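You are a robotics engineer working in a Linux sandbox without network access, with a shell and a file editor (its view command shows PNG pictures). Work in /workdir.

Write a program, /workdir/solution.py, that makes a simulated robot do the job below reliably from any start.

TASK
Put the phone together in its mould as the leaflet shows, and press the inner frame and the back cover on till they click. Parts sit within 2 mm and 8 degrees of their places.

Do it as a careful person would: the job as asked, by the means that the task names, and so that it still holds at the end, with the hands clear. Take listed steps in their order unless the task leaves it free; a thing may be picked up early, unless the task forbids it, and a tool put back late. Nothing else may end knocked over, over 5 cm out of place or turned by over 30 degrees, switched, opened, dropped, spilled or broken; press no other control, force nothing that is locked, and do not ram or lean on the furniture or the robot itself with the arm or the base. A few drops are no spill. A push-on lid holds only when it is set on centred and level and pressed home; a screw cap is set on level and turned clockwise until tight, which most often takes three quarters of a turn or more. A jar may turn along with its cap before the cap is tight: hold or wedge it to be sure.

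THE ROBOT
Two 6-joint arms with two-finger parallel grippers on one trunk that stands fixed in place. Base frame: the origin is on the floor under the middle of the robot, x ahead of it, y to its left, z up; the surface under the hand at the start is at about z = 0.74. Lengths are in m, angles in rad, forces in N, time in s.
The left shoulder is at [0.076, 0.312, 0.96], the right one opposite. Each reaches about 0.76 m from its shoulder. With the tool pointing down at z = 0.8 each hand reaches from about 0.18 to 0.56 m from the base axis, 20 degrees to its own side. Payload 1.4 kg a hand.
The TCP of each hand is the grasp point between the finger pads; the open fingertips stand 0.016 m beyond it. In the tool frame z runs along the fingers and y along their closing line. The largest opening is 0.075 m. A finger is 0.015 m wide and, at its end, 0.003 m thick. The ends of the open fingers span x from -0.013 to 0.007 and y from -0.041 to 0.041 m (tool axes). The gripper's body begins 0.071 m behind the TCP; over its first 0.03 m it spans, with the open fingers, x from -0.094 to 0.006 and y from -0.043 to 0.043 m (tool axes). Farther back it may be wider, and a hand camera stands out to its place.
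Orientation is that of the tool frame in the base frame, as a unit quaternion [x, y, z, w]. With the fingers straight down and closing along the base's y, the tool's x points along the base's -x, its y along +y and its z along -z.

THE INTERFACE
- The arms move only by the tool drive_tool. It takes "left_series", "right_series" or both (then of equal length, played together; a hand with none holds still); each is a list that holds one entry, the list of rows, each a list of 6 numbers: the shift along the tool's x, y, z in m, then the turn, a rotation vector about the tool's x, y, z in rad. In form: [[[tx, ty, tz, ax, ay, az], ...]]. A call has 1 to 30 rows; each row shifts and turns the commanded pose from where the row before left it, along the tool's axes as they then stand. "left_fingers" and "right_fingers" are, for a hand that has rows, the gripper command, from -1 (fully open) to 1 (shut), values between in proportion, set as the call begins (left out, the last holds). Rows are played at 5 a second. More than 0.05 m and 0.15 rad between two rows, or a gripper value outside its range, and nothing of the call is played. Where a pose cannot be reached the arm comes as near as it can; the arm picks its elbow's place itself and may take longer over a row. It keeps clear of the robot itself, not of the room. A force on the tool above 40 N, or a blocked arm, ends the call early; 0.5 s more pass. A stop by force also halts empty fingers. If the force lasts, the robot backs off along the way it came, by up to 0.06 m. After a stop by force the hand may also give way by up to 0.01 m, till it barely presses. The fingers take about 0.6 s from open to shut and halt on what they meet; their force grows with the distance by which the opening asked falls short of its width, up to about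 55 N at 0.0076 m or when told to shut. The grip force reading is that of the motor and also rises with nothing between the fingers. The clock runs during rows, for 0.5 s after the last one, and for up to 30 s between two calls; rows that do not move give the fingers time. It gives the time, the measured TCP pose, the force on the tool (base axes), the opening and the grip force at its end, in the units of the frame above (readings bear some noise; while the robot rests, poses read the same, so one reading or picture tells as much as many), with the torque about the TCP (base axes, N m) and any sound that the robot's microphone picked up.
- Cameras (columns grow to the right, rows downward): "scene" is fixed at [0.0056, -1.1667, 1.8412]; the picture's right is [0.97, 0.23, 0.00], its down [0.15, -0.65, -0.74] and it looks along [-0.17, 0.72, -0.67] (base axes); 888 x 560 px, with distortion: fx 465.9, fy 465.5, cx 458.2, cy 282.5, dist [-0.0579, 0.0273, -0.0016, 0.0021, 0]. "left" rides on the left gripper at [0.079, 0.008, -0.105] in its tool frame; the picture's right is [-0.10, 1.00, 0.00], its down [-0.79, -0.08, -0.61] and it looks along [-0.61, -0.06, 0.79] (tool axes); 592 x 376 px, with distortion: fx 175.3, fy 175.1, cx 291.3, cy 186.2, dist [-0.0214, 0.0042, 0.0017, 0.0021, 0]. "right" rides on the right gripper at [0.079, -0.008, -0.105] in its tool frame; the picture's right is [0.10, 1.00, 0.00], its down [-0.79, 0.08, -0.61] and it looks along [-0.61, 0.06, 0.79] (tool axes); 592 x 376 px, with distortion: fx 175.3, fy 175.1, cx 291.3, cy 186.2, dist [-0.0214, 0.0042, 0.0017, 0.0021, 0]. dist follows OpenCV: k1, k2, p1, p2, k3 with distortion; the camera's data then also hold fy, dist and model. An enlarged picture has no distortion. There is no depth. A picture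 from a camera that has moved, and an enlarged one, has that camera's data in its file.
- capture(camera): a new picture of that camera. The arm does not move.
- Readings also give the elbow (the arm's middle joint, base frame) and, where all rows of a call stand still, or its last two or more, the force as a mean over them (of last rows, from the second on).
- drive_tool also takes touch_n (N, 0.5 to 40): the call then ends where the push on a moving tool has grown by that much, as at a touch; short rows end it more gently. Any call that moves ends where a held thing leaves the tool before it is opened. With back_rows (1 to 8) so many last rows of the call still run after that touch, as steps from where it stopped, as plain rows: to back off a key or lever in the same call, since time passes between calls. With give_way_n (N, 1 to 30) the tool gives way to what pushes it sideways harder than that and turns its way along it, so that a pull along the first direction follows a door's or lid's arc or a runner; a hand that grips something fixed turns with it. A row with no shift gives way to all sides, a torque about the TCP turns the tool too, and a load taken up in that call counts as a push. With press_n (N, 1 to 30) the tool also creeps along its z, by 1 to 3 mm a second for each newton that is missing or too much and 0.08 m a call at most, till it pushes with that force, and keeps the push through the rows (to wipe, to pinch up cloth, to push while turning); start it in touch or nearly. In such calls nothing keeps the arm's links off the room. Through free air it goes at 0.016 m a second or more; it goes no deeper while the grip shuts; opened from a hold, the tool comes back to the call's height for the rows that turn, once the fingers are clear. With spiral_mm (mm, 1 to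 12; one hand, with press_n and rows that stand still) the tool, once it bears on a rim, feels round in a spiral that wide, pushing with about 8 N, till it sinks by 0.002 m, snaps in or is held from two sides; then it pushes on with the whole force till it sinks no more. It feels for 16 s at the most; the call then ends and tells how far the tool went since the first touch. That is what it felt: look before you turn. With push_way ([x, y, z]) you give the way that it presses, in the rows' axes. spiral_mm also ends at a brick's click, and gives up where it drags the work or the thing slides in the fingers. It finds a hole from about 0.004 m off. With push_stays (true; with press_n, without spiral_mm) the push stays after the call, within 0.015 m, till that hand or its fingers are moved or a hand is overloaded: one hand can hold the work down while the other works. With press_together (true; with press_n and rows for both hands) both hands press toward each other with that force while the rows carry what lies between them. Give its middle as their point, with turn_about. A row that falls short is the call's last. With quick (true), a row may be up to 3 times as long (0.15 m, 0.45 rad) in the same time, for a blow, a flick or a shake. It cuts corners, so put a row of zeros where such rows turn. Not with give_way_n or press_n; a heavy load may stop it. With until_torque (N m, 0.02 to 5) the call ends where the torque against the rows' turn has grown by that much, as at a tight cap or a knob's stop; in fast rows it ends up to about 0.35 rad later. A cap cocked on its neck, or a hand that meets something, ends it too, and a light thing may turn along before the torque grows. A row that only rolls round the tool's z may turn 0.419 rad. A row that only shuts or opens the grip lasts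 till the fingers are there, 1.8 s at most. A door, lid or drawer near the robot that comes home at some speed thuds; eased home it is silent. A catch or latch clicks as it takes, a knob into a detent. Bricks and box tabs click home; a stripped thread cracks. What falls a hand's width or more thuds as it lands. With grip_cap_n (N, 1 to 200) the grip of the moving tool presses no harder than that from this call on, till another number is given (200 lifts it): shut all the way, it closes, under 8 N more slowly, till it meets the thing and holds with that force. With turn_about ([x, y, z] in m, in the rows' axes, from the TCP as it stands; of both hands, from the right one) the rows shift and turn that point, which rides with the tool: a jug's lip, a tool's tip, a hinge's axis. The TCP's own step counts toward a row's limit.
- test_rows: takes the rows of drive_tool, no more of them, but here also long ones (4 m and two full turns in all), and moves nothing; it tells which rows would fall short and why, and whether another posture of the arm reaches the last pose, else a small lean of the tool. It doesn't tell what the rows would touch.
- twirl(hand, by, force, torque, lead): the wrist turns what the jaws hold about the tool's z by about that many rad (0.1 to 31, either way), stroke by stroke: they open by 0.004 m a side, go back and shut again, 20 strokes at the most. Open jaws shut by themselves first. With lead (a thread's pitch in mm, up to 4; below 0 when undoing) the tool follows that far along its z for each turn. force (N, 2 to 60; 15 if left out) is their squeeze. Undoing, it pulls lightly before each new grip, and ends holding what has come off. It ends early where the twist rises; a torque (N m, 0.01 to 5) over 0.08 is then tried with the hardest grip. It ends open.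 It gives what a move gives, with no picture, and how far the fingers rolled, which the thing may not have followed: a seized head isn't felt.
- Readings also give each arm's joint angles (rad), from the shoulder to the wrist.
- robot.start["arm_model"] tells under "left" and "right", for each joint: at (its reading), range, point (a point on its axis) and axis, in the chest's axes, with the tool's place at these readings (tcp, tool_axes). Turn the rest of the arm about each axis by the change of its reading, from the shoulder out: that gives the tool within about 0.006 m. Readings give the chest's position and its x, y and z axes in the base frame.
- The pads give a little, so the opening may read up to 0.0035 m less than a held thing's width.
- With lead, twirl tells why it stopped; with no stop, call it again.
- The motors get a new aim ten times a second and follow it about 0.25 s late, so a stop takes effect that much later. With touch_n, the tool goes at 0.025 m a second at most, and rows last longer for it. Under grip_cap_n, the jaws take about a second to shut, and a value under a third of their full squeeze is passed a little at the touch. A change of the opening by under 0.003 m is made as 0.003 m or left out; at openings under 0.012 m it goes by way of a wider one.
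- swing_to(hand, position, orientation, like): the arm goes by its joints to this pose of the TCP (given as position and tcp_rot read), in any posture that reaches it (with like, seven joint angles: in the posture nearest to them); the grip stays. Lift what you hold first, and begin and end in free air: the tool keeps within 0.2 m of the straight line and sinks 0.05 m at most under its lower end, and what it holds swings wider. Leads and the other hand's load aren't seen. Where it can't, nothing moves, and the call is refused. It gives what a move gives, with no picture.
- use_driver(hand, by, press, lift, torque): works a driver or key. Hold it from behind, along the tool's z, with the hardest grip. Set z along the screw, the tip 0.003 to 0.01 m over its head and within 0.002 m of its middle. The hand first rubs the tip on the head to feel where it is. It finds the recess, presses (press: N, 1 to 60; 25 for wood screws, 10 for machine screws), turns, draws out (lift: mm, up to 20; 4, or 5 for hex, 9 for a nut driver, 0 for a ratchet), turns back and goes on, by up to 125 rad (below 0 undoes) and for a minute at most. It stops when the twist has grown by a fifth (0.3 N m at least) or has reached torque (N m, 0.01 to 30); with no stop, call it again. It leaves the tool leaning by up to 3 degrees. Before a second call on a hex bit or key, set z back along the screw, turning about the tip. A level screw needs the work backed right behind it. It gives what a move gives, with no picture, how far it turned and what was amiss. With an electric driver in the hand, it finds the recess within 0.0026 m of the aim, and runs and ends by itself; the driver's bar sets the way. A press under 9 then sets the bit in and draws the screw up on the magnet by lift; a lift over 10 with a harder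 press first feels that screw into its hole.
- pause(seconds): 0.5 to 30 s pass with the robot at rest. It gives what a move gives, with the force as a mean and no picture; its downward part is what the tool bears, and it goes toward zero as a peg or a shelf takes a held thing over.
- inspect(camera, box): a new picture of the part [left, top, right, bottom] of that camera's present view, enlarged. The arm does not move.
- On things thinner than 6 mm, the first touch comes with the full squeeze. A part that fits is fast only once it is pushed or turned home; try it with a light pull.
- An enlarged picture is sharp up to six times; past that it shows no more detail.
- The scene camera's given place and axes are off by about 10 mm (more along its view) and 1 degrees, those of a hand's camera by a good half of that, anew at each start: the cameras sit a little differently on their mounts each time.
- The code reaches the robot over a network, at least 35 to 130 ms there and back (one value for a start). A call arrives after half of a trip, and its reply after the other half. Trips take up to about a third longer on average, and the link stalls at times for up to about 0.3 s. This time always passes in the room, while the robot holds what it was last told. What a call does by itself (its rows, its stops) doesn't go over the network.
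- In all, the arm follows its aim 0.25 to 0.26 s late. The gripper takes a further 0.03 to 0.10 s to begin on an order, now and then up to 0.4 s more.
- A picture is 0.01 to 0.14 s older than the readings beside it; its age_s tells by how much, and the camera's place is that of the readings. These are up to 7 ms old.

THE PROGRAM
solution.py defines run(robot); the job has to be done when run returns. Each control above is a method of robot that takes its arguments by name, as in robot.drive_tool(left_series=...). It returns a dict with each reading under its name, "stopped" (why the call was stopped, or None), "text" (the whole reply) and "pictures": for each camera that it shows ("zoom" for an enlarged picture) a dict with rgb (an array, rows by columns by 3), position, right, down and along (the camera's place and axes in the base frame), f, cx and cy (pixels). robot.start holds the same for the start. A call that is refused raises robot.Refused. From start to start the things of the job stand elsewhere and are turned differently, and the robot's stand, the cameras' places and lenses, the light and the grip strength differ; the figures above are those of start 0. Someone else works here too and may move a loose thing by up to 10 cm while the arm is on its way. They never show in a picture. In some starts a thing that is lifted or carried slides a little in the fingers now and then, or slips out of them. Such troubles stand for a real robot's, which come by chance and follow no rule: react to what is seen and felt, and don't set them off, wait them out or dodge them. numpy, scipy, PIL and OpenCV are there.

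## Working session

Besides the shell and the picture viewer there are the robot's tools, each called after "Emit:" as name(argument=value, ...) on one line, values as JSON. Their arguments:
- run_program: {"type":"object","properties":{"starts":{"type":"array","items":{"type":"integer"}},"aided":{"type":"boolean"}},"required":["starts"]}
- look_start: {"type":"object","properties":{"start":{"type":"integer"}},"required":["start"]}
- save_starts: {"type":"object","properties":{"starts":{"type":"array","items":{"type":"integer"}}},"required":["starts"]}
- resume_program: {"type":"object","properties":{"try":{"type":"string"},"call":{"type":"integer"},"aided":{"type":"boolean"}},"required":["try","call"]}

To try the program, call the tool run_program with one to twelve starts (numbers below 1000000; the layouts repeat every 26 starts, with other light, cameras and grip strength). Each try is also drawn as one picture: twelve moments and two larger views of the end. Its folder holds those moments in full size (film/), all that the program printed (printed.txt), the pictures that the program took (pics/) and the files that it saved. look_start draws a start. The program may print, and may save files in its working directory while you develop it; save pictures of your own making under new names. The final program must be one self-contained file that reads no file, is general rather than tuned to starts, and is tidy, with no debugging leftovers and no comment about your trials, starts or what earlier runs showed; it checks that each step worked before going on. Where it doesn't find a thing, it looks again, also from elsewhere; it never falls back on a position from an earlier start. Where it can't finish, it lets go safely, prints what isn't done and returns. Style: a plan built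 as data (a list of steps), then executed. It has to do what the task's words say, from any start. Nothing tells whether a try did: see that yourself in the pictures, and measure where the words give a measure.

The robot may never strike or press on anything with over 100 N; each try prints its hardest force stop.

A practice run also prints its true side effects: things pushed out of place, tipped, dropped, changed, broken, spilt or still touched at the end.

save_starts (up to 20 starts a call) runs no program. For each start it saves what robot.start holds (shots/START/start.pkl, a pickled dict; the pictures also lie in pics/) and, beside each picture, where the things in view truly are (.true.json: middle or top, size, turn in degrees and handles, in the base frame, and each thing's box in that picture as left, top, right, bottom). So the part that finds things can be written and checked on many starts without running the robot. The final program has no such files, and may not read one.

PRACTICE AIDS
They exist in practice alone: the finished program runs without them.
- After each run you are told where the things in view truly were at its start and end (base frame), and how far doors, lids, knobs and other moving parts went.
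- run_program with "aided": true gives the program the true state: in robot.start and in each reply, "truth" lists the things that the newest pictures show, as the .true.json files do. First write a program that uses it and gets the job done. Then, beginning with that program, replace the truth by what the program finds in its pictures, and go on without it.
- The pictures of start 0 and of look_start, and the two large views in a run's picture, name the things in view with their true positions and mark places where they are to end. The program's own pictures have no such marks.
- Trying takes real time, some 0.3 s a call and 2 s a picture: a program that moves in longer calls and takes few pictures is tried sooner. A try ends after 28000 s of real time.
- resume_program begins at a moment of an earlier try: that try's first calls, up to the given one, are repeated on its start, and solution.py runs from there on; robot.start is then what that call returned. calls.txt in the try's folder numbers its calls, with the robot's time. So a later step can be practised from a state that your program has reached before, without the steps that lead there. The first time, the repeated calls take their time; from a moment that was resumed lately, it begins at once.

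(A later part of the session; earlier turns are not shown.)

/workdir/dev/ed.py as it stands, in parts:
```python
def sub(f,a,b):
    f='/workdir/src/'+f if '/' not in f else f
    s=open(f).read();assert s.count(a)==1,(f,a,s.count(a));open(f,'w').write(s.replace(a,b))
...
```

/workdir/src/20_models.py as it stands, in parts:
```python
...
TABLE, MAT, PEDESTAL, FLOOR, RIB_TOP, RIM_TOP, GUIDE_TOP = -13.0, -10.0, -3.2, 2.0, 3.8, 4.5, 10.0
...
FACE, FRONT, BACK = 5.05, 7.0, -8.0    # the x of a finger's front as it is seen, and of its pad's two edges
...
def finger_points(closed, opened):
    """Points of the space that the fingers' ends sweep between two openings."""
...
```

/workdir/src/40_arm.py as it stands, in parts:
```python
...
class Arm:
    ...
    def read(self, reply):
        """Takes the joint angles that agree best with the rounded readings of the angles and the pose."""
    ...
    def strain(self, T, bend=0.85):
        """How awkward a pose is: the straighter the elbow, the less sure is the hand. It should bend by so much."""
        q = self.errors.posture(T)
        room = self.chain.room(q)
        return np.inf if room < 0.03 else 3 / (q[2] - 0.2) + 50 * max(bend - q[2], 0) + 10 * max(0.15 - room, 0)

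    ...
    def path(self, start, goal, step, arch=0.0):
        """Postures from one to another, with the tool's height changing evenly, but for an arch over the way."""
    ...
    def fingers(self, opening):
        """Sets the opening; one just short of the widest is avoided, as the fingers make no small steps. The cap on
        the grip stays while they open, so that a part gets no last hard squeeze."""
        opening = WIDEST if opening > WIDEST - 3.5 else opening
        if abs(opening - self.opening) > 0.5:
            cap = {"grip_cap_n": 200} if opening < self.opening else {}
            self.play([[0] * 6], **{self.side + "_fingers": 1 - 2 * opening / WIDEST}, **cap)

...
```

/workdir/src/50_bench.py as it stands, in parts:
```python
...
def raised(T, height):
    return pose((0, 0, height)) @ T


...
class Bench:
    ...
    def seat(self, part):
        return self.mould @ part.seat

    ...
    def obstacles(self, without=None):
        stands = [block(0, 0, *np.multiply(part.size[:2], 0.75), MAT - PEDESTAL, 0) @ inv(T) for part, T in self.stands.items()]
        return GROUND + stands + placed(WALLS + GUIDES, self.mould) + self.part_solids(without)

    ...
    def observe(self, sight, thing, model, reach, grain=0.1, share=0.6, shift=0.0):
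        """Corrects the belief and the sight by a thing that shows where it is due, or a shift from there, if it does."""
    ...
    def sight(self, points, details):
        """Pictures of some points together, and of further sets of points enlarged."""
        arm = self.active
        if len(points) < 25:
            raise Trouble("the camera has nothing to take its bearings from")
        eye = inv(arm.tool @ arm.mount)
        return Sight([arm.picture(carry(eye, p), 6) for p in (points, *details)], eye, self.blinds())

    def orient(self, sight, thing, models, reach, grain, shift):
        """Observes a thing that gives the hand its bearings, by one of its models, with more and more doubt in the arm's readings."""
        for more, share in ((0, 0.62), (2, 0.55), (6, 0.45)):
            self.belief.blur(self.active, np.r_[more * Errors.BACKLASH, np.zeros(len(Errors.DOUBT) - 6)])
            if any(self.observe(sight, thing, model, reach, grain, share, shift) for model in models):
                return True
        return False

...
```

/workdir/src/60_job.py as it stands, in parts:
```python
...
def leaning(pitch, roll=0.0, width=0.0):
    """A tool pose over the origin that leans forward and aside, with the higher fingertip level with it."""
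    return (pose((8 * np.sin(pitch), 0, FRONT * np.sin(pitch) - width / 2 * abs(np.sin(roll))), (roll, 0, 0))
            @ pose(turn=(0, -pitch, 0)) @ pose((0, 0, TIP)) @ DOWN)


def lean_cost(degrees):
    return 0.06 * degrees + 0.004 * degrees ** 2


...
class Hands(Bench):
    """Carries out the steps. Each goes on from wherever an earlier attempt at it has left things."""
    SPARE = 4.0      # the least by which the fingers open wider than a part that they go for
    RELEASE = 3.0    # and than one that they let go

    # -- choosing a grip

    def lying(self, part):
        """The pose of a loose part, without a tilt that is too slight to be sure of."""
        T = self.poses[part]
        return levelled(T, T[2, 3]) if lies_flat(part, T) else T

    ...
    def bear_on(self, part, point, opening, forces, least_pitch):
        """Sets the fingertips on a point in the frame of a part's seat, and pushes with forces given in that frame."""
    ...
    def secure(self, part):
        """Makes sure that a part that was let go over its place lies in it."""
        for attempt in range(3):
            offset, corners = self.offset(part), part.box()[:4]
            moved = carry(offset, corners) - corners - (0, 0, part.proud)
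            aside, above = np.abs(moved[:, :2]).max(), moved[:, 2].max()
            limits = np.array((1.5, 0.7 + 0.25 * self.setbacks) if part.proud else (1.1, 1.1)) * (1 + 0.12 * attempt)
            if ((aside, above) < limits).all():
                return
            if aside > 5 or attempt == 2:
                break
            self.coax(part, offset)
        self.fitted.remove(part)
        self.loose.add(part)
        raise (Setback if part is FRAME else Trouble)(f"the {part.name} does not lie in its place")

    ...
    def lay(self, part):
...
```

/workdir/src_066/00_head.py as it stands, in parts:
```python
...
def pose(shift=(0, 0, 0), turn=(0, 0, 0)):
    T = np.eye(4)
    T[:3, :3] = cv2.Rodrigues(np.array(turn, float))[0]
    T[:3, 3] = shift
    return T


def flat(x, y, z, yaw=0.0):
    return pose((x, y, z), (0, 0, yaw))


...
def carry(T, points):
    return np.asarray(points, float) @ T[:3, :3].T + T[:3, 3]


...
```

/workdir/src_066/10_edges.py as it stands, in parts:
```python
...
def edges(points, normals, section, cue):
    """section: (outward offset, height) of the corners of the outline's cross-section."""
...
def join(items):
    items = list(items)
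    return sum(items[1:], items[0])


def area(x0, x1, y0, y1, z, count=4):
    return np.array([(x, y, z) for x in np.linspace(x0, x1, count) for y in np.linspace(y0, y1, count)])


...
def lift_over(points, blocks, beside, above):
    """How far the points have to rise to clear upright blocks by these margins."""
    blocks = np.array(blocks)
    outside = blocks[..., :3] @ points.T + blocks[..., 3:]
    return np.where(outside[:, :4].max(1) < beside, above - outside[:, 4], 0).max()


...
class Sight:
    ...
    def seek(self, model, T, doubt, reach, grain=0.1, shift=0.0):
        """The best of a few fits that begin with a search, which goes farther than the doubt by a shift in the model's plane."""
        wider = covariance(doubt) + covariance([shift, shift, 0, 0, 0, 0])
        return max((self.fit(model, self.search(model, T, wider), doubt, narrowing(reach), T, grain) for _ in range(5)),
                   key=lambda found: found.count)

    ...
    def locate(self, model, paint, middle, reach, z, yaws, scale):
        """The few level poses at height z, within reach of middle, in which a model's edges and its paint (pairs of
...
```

```bash
cd /workdir; python3 - <<'E'
import sys
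sys.path.insert(0,'dev')
from ed import *
sub('60_job.py','RELEASE = 3.0 ','RELEASE = 2.5 ')
E
cat src/10_edges.py src/30_kin.py
```

```text
# ---------------------------------------------------------------- edge models

# How the colour changes on leaving a shape, as weights of red, green and blue.
# ANY takes any change, and STROKE is the middle of a thin white line.
DARK, BRIGHT, WARM, COOL, RED, GREEN, ANY, STROKE = range(8)
CUES = np.array([[1, 1, 1], [-1, -1, -1], [-1.8, 0, 1.5], [1.8, 0, -1.5], [-1.5, 1.5, 1], [1, -2, 1.5], [0, 0, 0],
                 [3, 2, 0]], np.float32) / 3


@dataclass
class Edges:
    """Samples along outlines. Each has three corners of its cross-section, of which the
    outermost as seen from the camera makes the edge."""
    corners: np.ndarray
    normals: np.ndarray
    tangents: np.ndarray
    cues: np.ndarray

    def __add__(self, other):
        return Edges(*(np.concatenate(pair) for pair in zip(vars(self).values(), vars(other).values())))

    def __getitem__(self, keep):
        return Edges(*(column[keep] for column in vars(self).values()))

    @property
    def radius(self):
        return np.linalg.norm(self.corners[:, 0, :2], axis=1).max()

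    def thinned(self, count):
        return self[np.unique(np.linspace(0, len(self.cues) - 1, count).astype(int))]

    def moved(self, T):
        return Edges(carry(T, self.corners), self.normals @ T[:3, :3].T, self.tangents @ T[:3, :3].T, self.cues)

    def seen_from(self, eye):
        outward = np.einsum("nkc,nc->nk", unit(self.corners - eye), self.normals)
        return self.corners[np.arange(len(outward)), outward.argmax(1)]


def edges(points, normals, section, cue):
    """section: (outward offset, height) of the corners of the outline's cross-section."""
    section = np.array((list(section) * 3)[:3], float)
    normals = np.c_[normals, np.zeros(len(normals))]
    corners = np.c_[points, np.zeros(len(points))][:, None] + normals[:, None] * section[None, :, :1]
    corners[..., 2] = section[:, 1]
    return Edges(corners, normals, np.cross(normals, (0, 0, 1)), np.full(len(points), cue))


def line(a, b, normal, section, cue, step=1.5):
    count = max(2, int(np.hypot(b[0] - a[0], b[1] - a[1]) / step) + 1)
    return edges(np.linspace(a, b, count), np.tile(normal, (count, 1)), section, cue)


def rect(x, y, w, h, section, cue, trim=0.8, step=1.5, sides="NSEW", hole=False):
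    found = []
    for side in sides:
        n = np.array({"N": (0, 1), "S": (0, -1), "E": (1, 0), "W": (-1, 0)}[side], float)
        middle = np.array([x, y]) + n * (w / 2, h / 2)
        half = np.abs(n[::-1]) * (w / 2 - trim, h / 2 - trim)
        found.append(line(middle - half, middle + half, -n if hole else n, section, cue, step))
    return join(found)


def patch(x0, x1, y0, y1, section, cue, trim=0.8, step=1.2, sides="NSEW"):
    return rect((x0 + x1) / 2, (y0 + y1) / 2, x1 - x0, y1 - y0, section, cue, trim, step, sides)


def disc(x, y, diameter, section, cue, count=20):
    a = np.arange(count) * 2 * np.pi / count
    normals = np.c_[np.cos(a), np.sin(a)]
    return edges((x, y) + normals * diameter / 2, normals, section, cue)


def ridge(a, b, normal, count):
    """A dark edge in space from a to b, without its very ends."""
    points = np.linspace(a, b, count + 2)[1:-1]
    tangent = unit(np.subtract(b, a))
    normal = unit(normal - tangent * (tangent @ normal))
    return Edges(np.stack([points] * 3, 1), np.tile(normal, (count, 1)), np.tile(tangent, (count, 1)),
                 np.full(count, DARK))


def join(items):
    items = list(items)
    return sum(items[1:], items[0])


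def area(x0, x1, y0, y1, z, count=4):
    return np.array([(x, y, z) for x in np.linspace(x0, x1, count) for y in np.linspace(y0, y1, count)])


def ring(w, h, z, count=5):
    points = area(-w / 2, w / 2, -h / 2, h / 2, z, count)
    return points[np.isclose(np.abs(points[:, :2]), (w / 2, h / 2)).any(1)]


def block(x, y, w, h, z0, z1):
    """A box as half-spaces: rows (n, d) with n . p + d <= 0 inside."""
    return np.array([[1, 0, 0, -x - w / 2], [-1, 0, 0, x - w / 2], [0, 1, 0, -y - h / 2],
                     [0, -1, 0, y - h / 2], [0, 0, 1, -z1], [0, 0, -1, z0]], float)


def hull(points):
    return np.unique(ConvexHull(points).equations.round(6), axis=0)


def placed(solids, T):
    back = inv(T)
    return [solid @ back for solid in solids]


def lift_over(points, blocks, beside, above):
    """How far the points have to rise to clear upright blocks by these margins."""
    blocks = np.array(blocks)
    outside = blocks[..., :3] @ points.T + blocks[..., 3:]
    return np.where(outside[:, :4].max(1) < beside, above - outside[:, 4], 0).max()


def hidden(points, eye, solids, margin=0.3):
    """Which points have one of the convex solids between them and the eye."""
    rays = eye - points
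    blocked = np.zeros(len(points), bool)
    for solid in solids:
        height = points @ solid[:, :3].T + solid[:, 3] - margin
        rate = rays @ solid[:, :3].T
        t = -height / np.where(np.abs(rate) < 1e-9, 1e-9, rate)
        enter = np.where(rate < 0, t, 0).max(1).clip(0)
        leave = np.where(rate >= 0, t, 1).min(1)
        blocked |= enter < leave
    return blocked


# ---------------------------------------------------------------- fitting models to pictures

def likeness(rgb, colour):
    """From 0 to 1, how well pixels go with a colour, allowing for shade and colour cast."""
    total, due = rgb.sum(-1) + 40, sum(colour) + 40
    tint = ((rgb + 13) / total[..., None] - (np.array(colour) + 13) / due) / 0.13
    return np.exp(-0.5 * ((tint ** 2).sum(-1) + (np.log(total / due) / 0.7) ** 2)).astype(np.float32)


class Picture:
    """A picture without distortion; points are given in the camera's frame."""

    def __init__(self, data):
        self.f, self.centre = data["f"], np.array([data["cx"], data["cy"]])
        self.rgb = np.asarray(data["rgb"], np.float32)
        self.size = np.array(self.rgb.shape[1::-1])

    def project(self, points):
        return self.centre + self.f * points[..., :2] / np.maximum(points[..., 2:], 1e-3)

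    def shows(self, points, border=0.0):
        uv = self.project(points)
        return (points[..., 2] > 20) & (uv >= border).all(-1) & (uv <= self.size - 1 - border).all(-1)

    def sample(self, uv, blur=0.0):
        rgb = cv2.GaussianBlur(self.rgb, (0, 0), blur) if blur else self.rgb
        flat_uv = uv.reshape(len(uv), -1, 2).astype(np.float32)
        colours = cv2.remap(rgb, flat_uv, None, cv2.INTER_LINEAR, borderMode=cv2.BORDER_REPLICATE)
        return colours.reshape(uv.shape[:-1] + (3,))


class Probe:
    """The colour steps across a model's edges in one picture, within reach (mm) of where they are due."""
    STEP = 0.5

    def __init__(self, picture, points, model, T, reach):
        seen = carry(T, points)
        uv = picture.project(seen)
        along = unit(picture.project(carry(T, points + 0.1 * model.tangents)) - uv)
        across = along[:, ::-1] * (1, -1)
        outward = picture.project(carry(T, points + 0.1 * model.normals)) - uv
        across *= np.sign((outward * across).sum(1, keepdims=True))
        self.scale, self.endwise = picture.f / seen[:, 2], np.abs(model.normals[:, 0]) > 0.7
        towards = (np.c_[across, -(across * seen[:, :2]).sum(1) / seen[:, 2]] * self.scale[:, None]) @ T[:3, :3]
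        # How far (px) each sample moves across its edge with a shift or turn of the model in its own frame.
        self.slopes = np.c_[towards, np.cross(points, towards)]
        self.reach = np.maximum(reach * self.scale, 1.5)
        count = int(np.ceil((min(self.reach.max(), 120) + 3) / self.STEP))
        self.offsets = np.arange(-count, count + 1) * self.STEP
        spots = uv[:, None] + self.offsets[:, None] * across[:, None]
        colours = sum(picture.sample(spots + k * along[:, None]) for k in (-2, -1, 0, 1, 2)) / 5
        change = gaussian_filter1d(colours, 1.3, axis=1, order=1, mode="nearest") / self.STEP
        self.rise = np.where(model.cues[:, None] == ANY, np.sqrt((change ** 2).mean(2)),
                             np.einsum("nkc,nc->nk", change, CUES[model.cues]))
        strokes = model.cues == STROKE
        self.rise[strokes] = -gaussian_filter1d(self.rise[strokes], 1.3, axis=1, order=1, mode="nearest") / self.STEP
        self.contrast = self.rise / (gaussian_filter1d(colours.mean(2), 4, axis=1, mode="nearest") + 15)
        self.contrast[((spots < 1) | (spots > picture.size - 2)).any(2)] = 0

    def matches(self):
        """For each sample the offset (px) of the best step, and whether there is a clear one."""
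        rows = np.arange(len(self.scale))
        peak = np.zeros_like(self.rise, bool)
        peak[:, 1:-1] = (self.rise[:, 1:-1] > self.rise[:, :-2]) & (self.rise[:, 1:-1] >= self.rise[:, 2:])
        away = np.abs(self.offsets) / self.reach[:, None]
        worth = np.where(peak & (away <= 1), np.minimum(self.contrast, 0.25) * (1 - 0.5 * away), 0)
        best = worth.argmax(1).clip(1, len(self.offsets) - 2)
        before, at, after = (self.rise[rows, best + k] for k in (-1, 0, 1))
        fine = np.clip((before - after) / np.minimum(2 * (before - 2 * at + after), -1e-6), -0.5, 0.5)
        return self.offsets[best] + fine * self.STEP, (worth[rows, best] > 0.02) & (at > 1.5)

    def support(self, moves):
        """For each of a cloud of small moves of the model (rows of twists), how well its samples then lie on steps."""
        shifts = moves @ self.slopes.T / self.STEP
        width = 2 * int(np.median(shifts.std(0)) / 5 + 1) + 1
        worth = np.minimum(self.contrast / 0.08, 1).clip(0).astype(np.float32)
        worth = cv2.blur(cv2.dilate(worth, np.ones((1, width), np.uint8)), (width, 1))
        worth -= worth.mean(1, keepdims=True)
        columns = np.rint(shifts + len(self.offsets) // 2).astype(int).clip(0, len(self.offsets) - 1)
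        return worth[np.arange(len(self.scale)), columns].sum(1)


@dataclass
class Fit:
    """A pose, the share and the count of edge samples that bear it out, and its covariance."""
    T: np.ndarray
    share: float = 0.0
    count: int = 0
    doubt: np.ndarray = None


def covariance(doubt):
    return np.diag(np.square(doubt)) if np.ndim(doubt) == 1 else doubt


def narrowing(reach, least=0.45):
    """The reaches for a fit that begins with this one."""
    return [*np.geomspace(max(reach, 0.8), least, int(np.log(max(reach, 0.8) / least) / 0.45) + 2), least]


@dataclass
class Sight:
    """Pictures from one place. T takes the frame in which models are posed to the camera's frame;
    solids, in the camera's frame, may hide them."""
    pictures: list
    T: np.ndarray
    solids: list

    @property
    def eye(self):
        return inv(self.T)[:3, 3]

    def probes(self, model, T, reach):
        T = self.T @ T
        points = model.seen_from(inv(T)[:3, 3])
        free = ~hidden(carry(T, points), np.zeros(3), self.solids)
        made = []
        for picture in sorted(self.pictures, key=lambda p: -p.f):
            inside = free & picture.shows(carry(T, points), 4)
            if inside.any():
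                made.append(Probe(picture, points[inside], model[inside], T, reach))
                free &= ~inside
        return made

    def search(self, model, T, doubt):
        """Tries poses within the doubt of T at random, and closes in on one in which many of the model's edges are met."""
        doubt, move = 1.5 * covariance(doubt), np.zeros(6)
        spread = np.sqrt(np.diag(doubt))
        found = self.probes(model.thinned(250), T, 3 * (spread[:3].max() + spread[3:].max() * model.radius))
        for count in (4000, 2000, 1200, 800, 800) if found else ():
            moves = DICE.multivariate_normal(move, doubt, count, check_valid="ignore")
            best = moves[np.argsort(sum(p.support(moves) for p in found))[-30:]]
            move, doubt = best[-8:].mean(0), 1.3 * np.cov(best.T)
        return T @ pose(move[:3], move[3:])

    def seek(self, model, T, doubt, reach, grain=0.1, shift=0.0):
        """The best of a few fits that begin with a search, which goes farther than the doubt by a shift in the model's plane."""
        wider = covariance(doubt) + covariance([shift, shift, 0, 0, 0, 0])
        return max((self.fit(model, self.search(model, T, wider), doubt, narrowing(reach), T, grain) for _ in range(5)),
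                   key=lambda found: found.count)

    def fit(self, model, T, doubt, reaches=(1.2, 0.7, 0.4), prior=None, grain=0.1):
        """Refines the pose T of a model. doubt: how far it may lie from the prior pose (T if none is given),
        along and about the model's axes. grain (mm): how little a single sample is to be trusted."""
        prior, doubt = T if prior is None else prior, covariance(doubt)
        stiffness = np.linalg.inv(doubt)
        for reach in reaches:
            found = self.probes(model, T, reach)
            if not found:
                return Fit(prior, doubt=doubt)
            offsets, clear = (np.concatenate(x) for x in zip(*(p.matches() for p in found)))
            slopes = np.concatenate([p.slopes for p in found])
            scale = np.concatenate([p.scale for p in found])
            noise = np.hypot(0.3, grain * scale)
            strayed, move = twist(inv(prior) @ T), np.zeros(6)
            for width in (reach, reach / 2, reach / 3, reach / 4, reach / 4):
                miss = (offsets - slopes @ move) / np.maximum(width * scale, 0.5)
                weights = clear / (1 + miss ** 2) ** 2 / noise ** 2 / 4
                normal = slopes.T @ (slopes * weights[:, None]) + stiffness
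                move = np.linalg.solve(normal, slopes.T @ (weights * offsets) - stiffness @ strayed)
            T = T @ pose(move[:3], move[3:])
        met = clear & (np.abs(offsets - slopes @ move) < np.maximum(0.2 * scale, 0.7))
        # A model that lies off along one of its axes still meets all its edges that run that way.
        endwise = np.concatenate([p.endwise for p in found])
        poorer = min((met[kind].sum() + 5) / (kind.sum() + 5) for kind in (endwise, ~endwise))
        return Fit(T, min(met.mean(), 1.25 * poorer), int(met.sum()), np.linalg.inv(normal))

    def top_view(self, middle, half, z, scale):
        """A square of the plane at height z as seen from above, and where in it something is seen."""
        steps = np.arange(-half, half + 1) / scale
        x, y = np.meshgrid(middle[0] + steps, middle[1] + steps)
        points = carry(self.T, np.dstack([x, y, np.full_like(x, z)]))
        view, seen = np.zeros(x.shape + (3,), np.float32), np.zeros(x.shape, bool)
        for picture in sorted(self.pictures, key=lambda p: p.f):
            inside = picture.shows(points, 1)
            if inside.any():
                blur = max(0.4 * picture.f / np.median(points[inside, 2]) / scale, 0.3)
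                view[inside] = picture.sample(picture.project(points), blur)[inside]
                seen |= inside
        coarse = points[::4, ::4]
        blocked = hidden(coarse.reshape(-1, 3), np.zeros(3), self.solids, 1.5).reshape(coarse.shape[:2])
        seen &= ~np.kron(blocked, np.ones((4, 4), bool))[:len(x), :len(x)]
        return view, cv2.erode(seen.astype(np.uint8), np.ones((5, 5), np.uint8))

    def locate(self, model, paint, middle, reach, z, yaws, scale):
        """The few level poses at height z, within reach of middle, in which a model's edges and its paint (pairs of
        a colour and points) are best met, the best first. scale (px/mm) sets how nearly they have to be met."""
        model, eye = model.thinned(70), self.eye
        level = z + model.corners[..., 2].mean()
        inner, margin = int(reach * scale), int((model.radius + 8) * scale) + 1
        view, seen = self.top_view(middle, inner + margin, level, scale)
        size = 2 * inner + 1
        light = cv2.GaussianBlur(view.mean(2), (0, 0), 2.5) + 15
        slope = [cv2.Sobel(view, -1, *d) * (seen / light / 8)[..., None] for d in ((1, 0), (0, 1))]
        painted = [likeness(view, colour) * seen / len(points) / len(paint) for colour, points in paint]

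        @functools.lru_cache(None)
        def steps(cue, way):
            c, s = np.cos(way * np.pi / 12), np.sin(way * np.pi / 12)
            across, along = c * slope[0] + s * slope[1], c * slope[1] - s * slope[0]
            if cue == ANY:
                step = np.sqrt((across ** 2).mean(2)) - np.sqrt((along ** 2).mean(2))
            else:
                step = across @ CUES[cue] - np.abs(along @ CUES[cue])
            met = cv2.dilate((step / (step.clip(0) + 0.04)).clip(0).astype(np.float32), np.ones((2, 2), np.uint8))
            return (met - 0.5 * cv2.blur(met, (13, 13))) / len(model.cues)

        def window(layer, point):
            ray = point - eye
            spot = (eye + ray * (level - eye[2]) / ray[2])[:2] - middle
            u, v = np.rint(spot * scale + margin + 0.25).astype(int).clip(0, 2 * margin)
            return layer[v:v + size, u:u + size]

        scores = []
        for yaw in yaws:
            T = flat(*middle, z, yaw)
            posed = model.moved(T)
            ways = np.rint(np.arctan2(posed.normals[:, 1], posed.normals[:, 0]) * 12 / np.pi).astype(int) % 24
            scores.append(sum(window(steps(*kind), p) for p, *kind in zip(posed.seen_from(eye), posed.cues, ways))
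                          + sum(window(layer, p) for layer, (_, ps) in zip(painted, paint) for p in carry(T, ps)))
        best, turns, found = np.max(scores, 0).astype(np.float32) / 2, np.argmax(scores, 0), []
        for _ in range(3):
            _, top, _, (u, v) = cv2.minMaxLoc(best)
            found.append(Fit(flat(*(middle + (np.array([u, v]) - inner) / scale), z, yaws[turns[v, u]]), top))
            cv2.circle(best, (u, v), int(model.radius * scale / 2) + 2, 0, -1)
        return found


# ---------------------------------------------------------------- kinematics

class Chain:
    """The six joints of an arm, as its readings describe them."""
    JOINTS = [0, 1, 3, 4, 5, 6]

    def __init__(self, start, side):
        model = start["arm_model"][side]
        chest = pose(1000 * np.array(start["chest position"]))
        self.zero = np.array(model["at"])[self.JOINTS]
        self.low, self.high = np.array(model["range"])[self.JOINTS].T
        self.points = carry(chest, 1000 * np.array(model["point"])[self.JOINTS])
        self.axes = unit(np.array(model["axis"])[self.JOINTS])
        self.tool = chest @ from_axes(model["tool_axes"], 1000 * np.array(model["tcp"]))

    def links(self, q):
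        T, frames = np.eye(4), []
        for point, axis, angle in zip(self.points, self.axes, q - self.zero):
            step = pose(turn=axis * angle)
            step[:3, 3] = point - step[:3, :3] @ point
            T = T @ step
            frames.append(T)
        return np.array(frames)

    def forward(self, q):
        return self.links(q)[-1] @ self.tool

    def with_slopes(self, q):
        """The tool's pose, and its shift and turn (base axes) for each joint."""
        frames = self.links(q)
        T = frames[-1] @ self.tool
        axes = np.einsum("nij,nj->ni", frames[:, :3, :3], self.axes)
        points = np.einsum("nij,nj->ni", frames[:, :3, :3], self.points) + frames[:, :3, 3]
        return T, np.r_[np.cross(axes, T[:3, 3] - points).T, axes.T]

    def guess(self, T):
        """A posture with the elbow up from which to solve for T."""
        out = T[:2, 3] - self.points[0, :2]
        bearing, way = np.arctan2(out[1], out[0]), np.sign(self.axes[0, 2])
        return np.array([bearing * way, 0.9, 1.2, 1.0, np.pi / 2, wrap(bearing - yaw_of(T) - np.pi) * way])

    def solve(self, goal, q=None):
        """Joint angles for a tool pose, or None if it is out of reach."""
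        q = self.guess(goal) if q is None else np.array(q, float)
        weights = np.array([1, 1, 1, 200, 200, 200])
        for _ in range(25):
            T, slopes = self.with_slopes(q)
            turn = cv2.Rodrigues(goal[:3, :3] @ T[:3, :3].T)[0].ravel()
            miss = np.r_[goal[:3, 3] - T[:3, 3], turn] * weights
            if np.abs(miss).max() < 0.005:
                return q
            slopes = slopes * weights[:, None]
            step = np.linalg.solve(slopes.T @ slopes + np.eye(6), slopes.T @ miss)
            q = q + step / max(1, np.abs(step).max() / 0.4)
        return None

    def room(self, q):
        """How far (rad) a posture is from the joints' ends and from a stretched elbow."""
        return -1.0 if q is None else min((q - self.low).min(), (self.high - q).min(), q[2] - 0.3)


class Errors:
    """The way in which an arm's true pose in the work frame differs from its readings: the joints' offsets,
    their sag under the arm's weight, the camera's skew about the fingertips, and the work frame's place."""
    OFFSET, SAG, SKEW, WORK = slice(0, 6), slice(6, 12), slice(12, 14), slice(14, 18)
    DOUBT = np.r_[[1.2 * DEG] * 5, 4 * DEG, [0.8 * DEG] * 6, [0.5 * DEG] * 2, 20, 20, 3, 5 * DEG]
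    SHIFTED = np.r_[np.zeros(14), 1.5, 1.5, 0, 0.1 * DEG]
    BACKLASH = np.array([0.1, 0.05, 0.05, 0.05, 0.05, 0.05]) * DEG

    def __init__(self, chain, work):
        self.chain, self.work, self.last = chain, work, None
        self.x = np.zeros(len(self.DOUBT))

    def frame(self, x=None):
        return self.work @ flat(*(self.x if x is None else x)[self.WORK])

    def offsets(self, q, x):
        return x[self.OFFSET] + x[self.SAG] * self.chain.with_slopes(q)[1][2] / 400

    def skew(self, x):
        return about(np.eye(4), (0, 0, TIP), (*x[self.SKEW], 0))

    def tool(self, q, x=None):
        x = self.x if x is None else x
        return inv(self.frame(x)) @ self.chain.forward(q + self.offsets(q, x)) @ self.skew(x)

    def posture(self, T):
        """The joint readings at which the tool truly has the pose T, or None."""
        true = self.chain.solve(self.frame() @ T @ inv(self.skew(self.x)))
        if true is None:
            return None
        return true - self.offsets(true - self.offsets(true, self.x), self.x)

    def drift(self, q):
        """How far the errors may have changed on the way since the last sighting."""
        way = np.zeros(6) if self.last is None else np.abs(q - self.last)
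        self.last = q
        return np.r_[self.BACKLASH + 0.25 * DEG * np.sqrt(way + 0.3 * way.max()), np.zeros(len(self.x) - 6)]


class Belief:
    """One Kalman filter for the errors of the arms and the poses of the things on the bench."""

    def __init__(self):
        self.P, self.slots, self.poses = np.zeros((0, 0)), {}, {}

    def reset(self, member, doubt):
        if member not in self.slots:
            self.slots[member] = slice(len(self.P), len(self.P) + len(doubt))
            self.P = np.pad(self.P, (0, len(doubt)))
        self.P[self.slots[member]] = self.P[:, self.slots[member]] = 0
        self.blur(member, doubt)

    def blur(self, member, doubt):
        self.P[self.slots[member], self.slots[member]] += covariance(doubt)

    def put(self, thing, T, doubt):
        self.poses[thing] = T
        self.reset(thing, doubt)

    def expect(self, arm, thing):
        """The covariance of a thing's pose as seen from an arm's tool."""
        def seen(x):
            return inv(arm.errors.tool(arm.q, x)) @ self.poses[thing]
        x = arm.errors.x
        back, self.H = inv(seen(x)), np.zeros((6, len(self.P)))
        self.H[:, self.slots[arm]] = np.array([twist(back @ seen(x + e)) for e in 1e-5 * np.eye(len(x))]).T / 1e-5
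        self.H[:, self.slots[thing]] = np.eye(6)
        return self.H @ self.P @ self.H.T

    def learn(self, arm, thing, seen, doubt):
        """Takes in the thing's pose as seen from the tool, and the doubt to which the expected one has shrunk."""
        before = self.H @ self.P @ self.H.T
        gain = self.P @ self.H.T @ np.linalg.inv(before)
        for _ in range(3):
            change = gain @ twist(inv(self.poses[thing]) @ arm.tool @ seen)
            for member, slot in self.slots.items():
                if member in self.poses:
                    self.poses[member] = self.poses[member] @ pose(*change[slot].reshape(2, 3))
                else:
                    member.errors.x = member.errors.x + change[slot]
        self.P = self.P - gain @ (before - doubt) @ gain.T
        self.P = (self.P + self.P.T) / 2
```

```bash
cd /workdir; cat src/[0-6]*.py > /tmp/final.py; python3 - <<'E'
import re,ast,collections
s=open('/tmp/final.py').read()
t=ast.parse(s)
names=collections.Counter(re.findall(r'[A-Za-z_]\w*',s))
defs=set()
for n in ast.walk(t):
    if isinstance(n,(ast.FunctionDef,ast.ClassDef)): defs.add(n.name)
    if isinstance(n,ast.Name) and isinstance(n.ctx,ast.Store): defs.add(n.id)
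    if isinstance(n,ast.Attribute) and isinstance(n.ctx,ast.Store): defs.add(n.attr)
    if isinstance(n,ast.arg): defs.add(n.arg)
print([d for d in defs if names[d]<2])
print(len(s.split('\n')),max(len(l) for l in s.split('\n')), sum(len(l)>120 for l in s.split('\n')))
E
python3 -m pyflakes /tmp/final.py 2>&1 | head; grep -B3 -A25 "COAX back cover" runs/087_*/log.txt | grep "RELEASE\|OFFSET\|COAX\|PUSH\|HEARD" | cut -c1-170;  grep -B8 -A25 "COAX battery\|COAX inner" runs/087_*/log.txt | grep "RELEASE\|OFFSET\|COAX\|PUSH\|HEARD" | cut -c1-170
```

```text
['__getitem__', '__post_init__', '__add__']
1791 134 22
python3.13: No module named pyflakes
runs/087_start382/log.txt-  OFFSET back cover [-0.79 0.77 1.44 -0.53 -0.14 0.57] sd z 0.10 c 681
runs/087_start382/log.txt:  COAX back cover
runs/087_start382/log.txt-  PUSH clicks 1 calls 4 tip [  6.5 -19.5  11.7]
runs/087_start382/log.txt-  OFFSET back cover [0.11 -0.58 1.10 0.21 -0.23 0.54] sd z 0.11 c 705
runs/087_start382/log.txt-  HEARD snap c 718
runs/087_start382/log.txt-  PUSH clicks 2 calls 4 tip [ -5.9 -18.9   9.5]
runs/087_start383/log.txt-  OFFSET back cover [0.35 0.58 1.46 -0.48 0.18 -0.70] sd z 0.09 c 737
runs/087_start383/log.txt:  COAX back cover
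runs/087_start383/log.txt-  PUSH clicks 1 calls 4 tip [ -4.9 -20.7  11.3]
runs/087_start383/log.txt-  OFFSET back cover [0.02 -0.35 1.40 -0.56 0.10 -0.48] sd z 0.09 c 762
runs/087_start383/log.txt-  HEARD snap c 774
runs/087_start383/log.txt-  PUSH clicks 2 calls 3 tip [ -5.2 -22.4   9.3]
runs/087_start384/log.txt-  OFFSET back cover [0.35 1.25 1.22 -0.47 0.07 -0.23] sd z 0.09 c 643
runs/087_start384/log.txt:  COAX back cover
runs/087_start384/log.txt-  PUSH clicks 1 calls 4 tip [  0.2 -12.4  12.6]
runs/087_start384/log.txt-  OFFSET back cover [-0.02 -0.51 1.15 -0.55 -0.02 -0.29] sd z 0.11 c 673
runs/087_start384/log.txt-  HEARD snap c 687
runs/087_start384/log.txt-  PUSH clicks 2 calls 4 tip [  0.4 -14.6  11.2]
runs/087_start368/log.txt-  RELEASE inner frame [0.74 0.51 10.23 0.27 -0.13 -0.09] spare 8 c 562
runs/087_start368/log.txt-  OFFSET inner frame [1.73 -0.40 1.21 -0.11 -0.18 -0.20] sd z 0.25 c 569
runs/087_start368/log.txt:  COAX inner frame
runs/087_start368/log.txt-  PUSH clicks 0 calls 4 tip [ 29.1 -15.1  10.2]
runs/087_start368/log.txt-  OFFSET inner frame [0.44 -0.15 1.39 0.17 0.11 -0.10] sd z 0.16 c 592
runs/087_start368/log.txt-  HEARD snap c 604
runs/087_start368/log.txt-  PUSH clicks 1 calls 3 tip [ -6.2 -20.2   8.3]
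runs/087_start370/log.txt-  RELEASE battery [0.20 -0.44 2.13 -0.14 0.09 -0.00] spare 8 c 570
runs/087_start370/log.txt-  OFFSET battery [0.04 -1.45 1.19 -2.16 0.05 -0.18] sd z 0.19 c 577
runs/087_start370/log.txt:  COAX battery
runs/087_start370/log.txt-  PUSH clicks 0 calls 4 tip [-14.1 -22.1   8.2]
runs/087_start370/log.txt-  OFFSET battery [0.05 0.39 0.64 -0.57 0.01 -0.02] sd z 0.23 c 603
```

```bash
cd /workdir; awk 'length>120 {print FILENAME":"FNR": "$0}' src/[0-6]*.py
```

```text
src/10_edges.py:259:         """Tries poses within the doubt of T at random, and closes in on one in which many of the model's edges are met."""
src/10_edges.py:270:         """The best of a few fits that begin with a search, which goes farther than the doubt by a shift in the model's plane."""
src/20_models.py:93:                 holds=[(0, 0, 150, 68, 0.8, 4.5), (51.9, 0, 45.4, 20, 0.35, 4.5)], top=(35, 5, 4.5), proud=1.3, hover=9.3,
src/40_arm.py:13:     """Moves by joint angles. A joint sticks till its aim leads it by its slack, and comes to rest a little by chance."""
src/40_arm.py:153:         """From a touch, bears on a point with one force (work frame) after the other. A click skips to the last force."""
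src/50_bench.py:57:         stands = [block(0, 0, *np.multiply(part.size[:2], 0.75), MAT - PEDESTAL, 0) @ inv(T) for part, T in self.stands.items()]
src/50_bench.py:124:         """Corrects the belief and the sight by a thing that shows where it is due, or a shift from there, if it does."""
src/50_bench.py:148:         """Observes a thing that gives the hand its bearings, by one of its models, with more and more doubt in the arm's readings."""
src/50_bench.py:164:         """Observes the mat or the mould as if the one had been shifted on the other. The doubt stays only if that fits."""
src/50_bench.py:171:         """Fits the mat and what lies on it as one, and then each thing by itself. Parts seen at a low slant are left out."""
src/50_bench.py:179:         if not any(self.orient(sight, "mat", choice, 2, 0.6, 1) for choice in ([join(models), join(fixed)], fixed[::-1])):
src/50_bench.py:186:             if thing is not target and not self.observe(sight, thing, model, 1.2, grain, 0.65) and thing not in self.loose:
src/50_bench.py:260:         """A tool pose with the fingertips at this height from which the camera sees a point steeply, clear of the fingers."""
src/50_bench.py:274:         return min(self.arms, key=lambda arm: np.linalg.norm((spot - arm.chain.points[0])[:2]) - 40 * (arm is self.active))
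src/50_bench.py:310:         """Where the part may lie, the likeliest first. Its turn and height may be off from those on its stand by so much."""
src/50_bench.py:317:             found += [(sight, f) for f in sight.locate(model, paint, middle + 60 * np.array(corner), 62, PEDESTAL, yaws, scale)]
src/50_bench.py:364:         afloat = T[2, 3] > PEDESTAL + 2 and lift_over(carry(T, area(-w, w, -h, h, 0, 9)), self.obstacles(part), 1, 2.5) <= 0
src/60_job.py:219:         for arm, quarter, pitch in itertools.product(self.arms, range(0, 4, 2 if opening else 1), range(least_pitch, 34, 3)):
src/60_job.py:220:             tool = flat(*point, quarter * np.pi / 2) @ pose((FRONT - 8 * np.sin(pitch * DEG), 0, 0)) @ leaning(pitch * DEG)
src/60_job.py:223:             options.append((cost + 5 * lift_over(carry(T, finger_points(opening, opening)), guides, 0.8, 0.5), arm, tool))
src/60_job.py:287:             found = sight.seek(part.marks, self.seat(part), [0.8, 0.8, 0.05, 0.005, 0.005, 0.02 if part.symmetry else 1e-4], 0.8)
src/60_job.py:306:             self.bear_on(lid, (0, 0, lid.size[2] + lid.proud), opening, [(0, 0, -force) for force in (16, 24, 30, 34, 0)], 0)
```

```bash
cd /workdir; cp -r src src_087; python3 - <<'E'
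import sys
sys.path.insert(0,'dev')
from ed import *
sub('10_edges.py','"""Tries poses within the doubt of T at random, and closes in on one in which many of the model\'s edges are met."""','"""Tries poses within the doubt of T at random, and closes in on one that meets many of the model\'s edges."""')
sub('10_edges.py','"""The best of a few fits that begin with a search, which goes farther than the doubt by a shift in the model\'s plane."""','"""The best of a few fits after a search, which goes beyond the doubt by a shift in the model\'s plane."""')
sub('20_models.py','''(51.9, 0, 45.4, 20, 0.35, 4.5)], top=(35, 5, 4.5), proud=1.3, hover=9.3,
                shy=''','''(51.9, 0, 45.4, 20, 0.35, 4.5)],
                top=(35, 5, 4.5), proud=1.3, hover=9.3, shy=''')
sub('40_arm.py','"""Moves by joint angles. A joint sticks till its aim leads it by its slack, and comes to rest a little by chance."""','"""Moves by joint angles. A joint sticks till its aim leads it by its slack, and stops a little by chance."""')
sub('40_arm.py','"""From a touch, bears on a point with one force (work frame) after the other. A click skips to the last force."""','"""From a touch, bears on a point with one force (work frame) after the other. A click skips to the last."""')
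sub('50_bench.py','''MAT - PEDESTAL, 0) @ inv(T) for part, T in self.stands.items()]''','''MAT - PEDESTAL, 0) @ inv(T)
                  for part, T in self.stands.items()]''')
sub('50_bench.py','"""Corrects the belief and the sight by a thing that shows where it is due, or a shift from there, if it does."""','"""Corrects the belief and the sight by a thing, if it shows where it is due or a shift from there."""')
sub('50_bench.py','"""Observes a thing that gives the hand its bearings, by one of its models, with more and more doubt in the arm\'s readings."""','"""Observes a landmark by one of its models, with more and more doubt in the arm\'s readings."""')
sub('50_bench.py','"""Observes the mat or the mould as if the one had been shifted on the other. The doubt stays only if that fits."""','"""Observes the mat or the mould as if one had shifted on the other. The doubt stays only if that fits."""')
sub('50_bench.py','"""Fits the mat and what lies on it as one, and then each thing by itself. Parts seen at a low slant are left out."""','"""Fits the mat and what lies on it as one, then each thing alone. Parts seen at a low slant are left out."""')
sub('50_bench.py','''        if not any(self.orient(sight, "mat", choice, 2, 0.6, 1) for choice in ([join(models), join(fixed)], fixed[::-1])):
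''','''        choices = [join(models), join(fixed)], fixed[::-1]
        if not any(self.orient(sight, "mat", choice, 2, 0.6, 1) for choice in choices):
''')
sub('50_bench.py','''            if thing is not target and not self.observe(sight, thing, model, 1.2, grain, 0.65) and thing not in self.loose:
''','''            missed = thing is not target and not self.observe(sight, thing, model, 1.2, grain, 0.65)
            if missed and thing not in self.loose:
''')
sub('50_bench.py','"""A tool pose with the fingertips at this height from which the camera sees a point steeply, clear of the fingers."""','"""A tool pose, fingertips at this height, from which the camera sees a point steeply past the fingers."""')
sub('50_bench.py','''        return min(self.arms, key=lambda arm: np.linalg.norm((spot - arm.chain.points[0])[:2]) - 40 * (arm is self.active))''','''        return min(self.arms,
                   key=lambda arm: np.linalg.norm((spot - arm.chain.points[0])[:2]) - 40 * (arm is self.active))''')
sub('50_bench.py','"""Where the part may lie, the likeliest first. Its turn and height may be off from those on its stand by so much."""','"""Where the part may lie, the likeliest first, if its turn and height are so far off those on its stand."""')
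sub('50_bench.py','''            found += [(sight, f) for f in sight.locate(model, paint, middle + 60 * np.array(corner), 62, PEDESTAL, yaws, scale)]
''','''            quarter = middle + 60 * np.array(corner)
            found += [(sight, f) for f in sight.locate(model, paint, quarter, 62, PEDESTAL, yaws, scale)]
''')
sub('50_bench.py','''        afloat = T[2, 3] > PEDESTAL + 2 and lift_over(carry(T, area(-w, w, -h, h, 0, 9)), self.obstacles(part), 1, 2.5) <= 0
''','''        underside = carry(T, area(-w, w, -h, h, 0, 9))
        afloat = T[2, 3] > PEDESTAL + 2 and lift_over(underside, self.obstacles(part), 1, 2.5) <= 0
''')
sub('60_job.py','''        for arm, quarter, pitch in itertools.product(self.arms, range(0, 4, 2 if opening else 1), range(least_pitch, 34, 3)):
            tool = flat(*point, quarter * np.pi / 2) @ pose((FRONT - 8 * np.sin(pitch * DEG), 0, 0)) @ leaning(pitch * DEG)
            T = self.seat(part) @ tool
            cost = lean_cost(pitch) + arm.strain(raised(T, 12)) + 0.3 * (arm is not self.active)
            options.append((cost + 5 * lift_over(carry(T, finger_points(opening, opening)), guides, 0.8, 0.5), arm, tool))
''','''        turns, fingers = range(0, 360, 180 if opening else 90), finger_points(opening, opening)
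        for arm, turn, pitch in itertools.product(self.arms, turns, range(least_pitch, 34, 3)):
            tool = flat(*point, turn * DEG) @ pose((FRONT - 8 * np.sin(pitch * DEG), 0, 0)) @ leaning(pitch * DEG)
            T = self.seat(part) @ tool
            cost = lean_cost(pitch) + arm.strain(raised(T, 12)) + 0.3 * (arm is not self.active)
            options.append((cost + 5 * lift_over(carry(T, fingers), guides, 0.8, 0.5), arm, tool))
''')
sub('60_job.py','''            found = sight.seek(part.marks, self.seat(part), [0.8, 0.8, 0.05, 0.005, 0.005, 0.02 if part.symmetry else 1e-4], 0.8)
''','''            doubt = [0.8, 0.8, 0.05, 0.005, 0.005, 0.02 if part.symmetry else 1e-4]
            found = sight.seek(part.marks, self.seat(part), doubt, 0.8)
''')
sub('60_job.py','''        for attempt in range(3):
            if attempt or lid not in self.fitted:
                self.lay(lid)
            self.bear_on(lid, (0, 0, lid.size[2] + lid.proud), opening, [(0, 0, -force) for force in (16, 24, 30, 34, 0)], 0)
''','''        forces = [(0, 0, -force) for force in (16, 24, 30, 34, 0)]
        for attempt in range(3):
            if attempt or lid not in self.fitted:
                self.lay(lid)
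            self.bear_on(lid, (0, 0, lid.size[2] + lid.proud), opening, forces, 0)
''')
E
awk 'length>120 {print FILENAME":"FNR": "$0}' src/[0-6]*.py; diff -r src src_087 | grep -c '^<'; python3 dev/build.py
```

```text
32
98516
```

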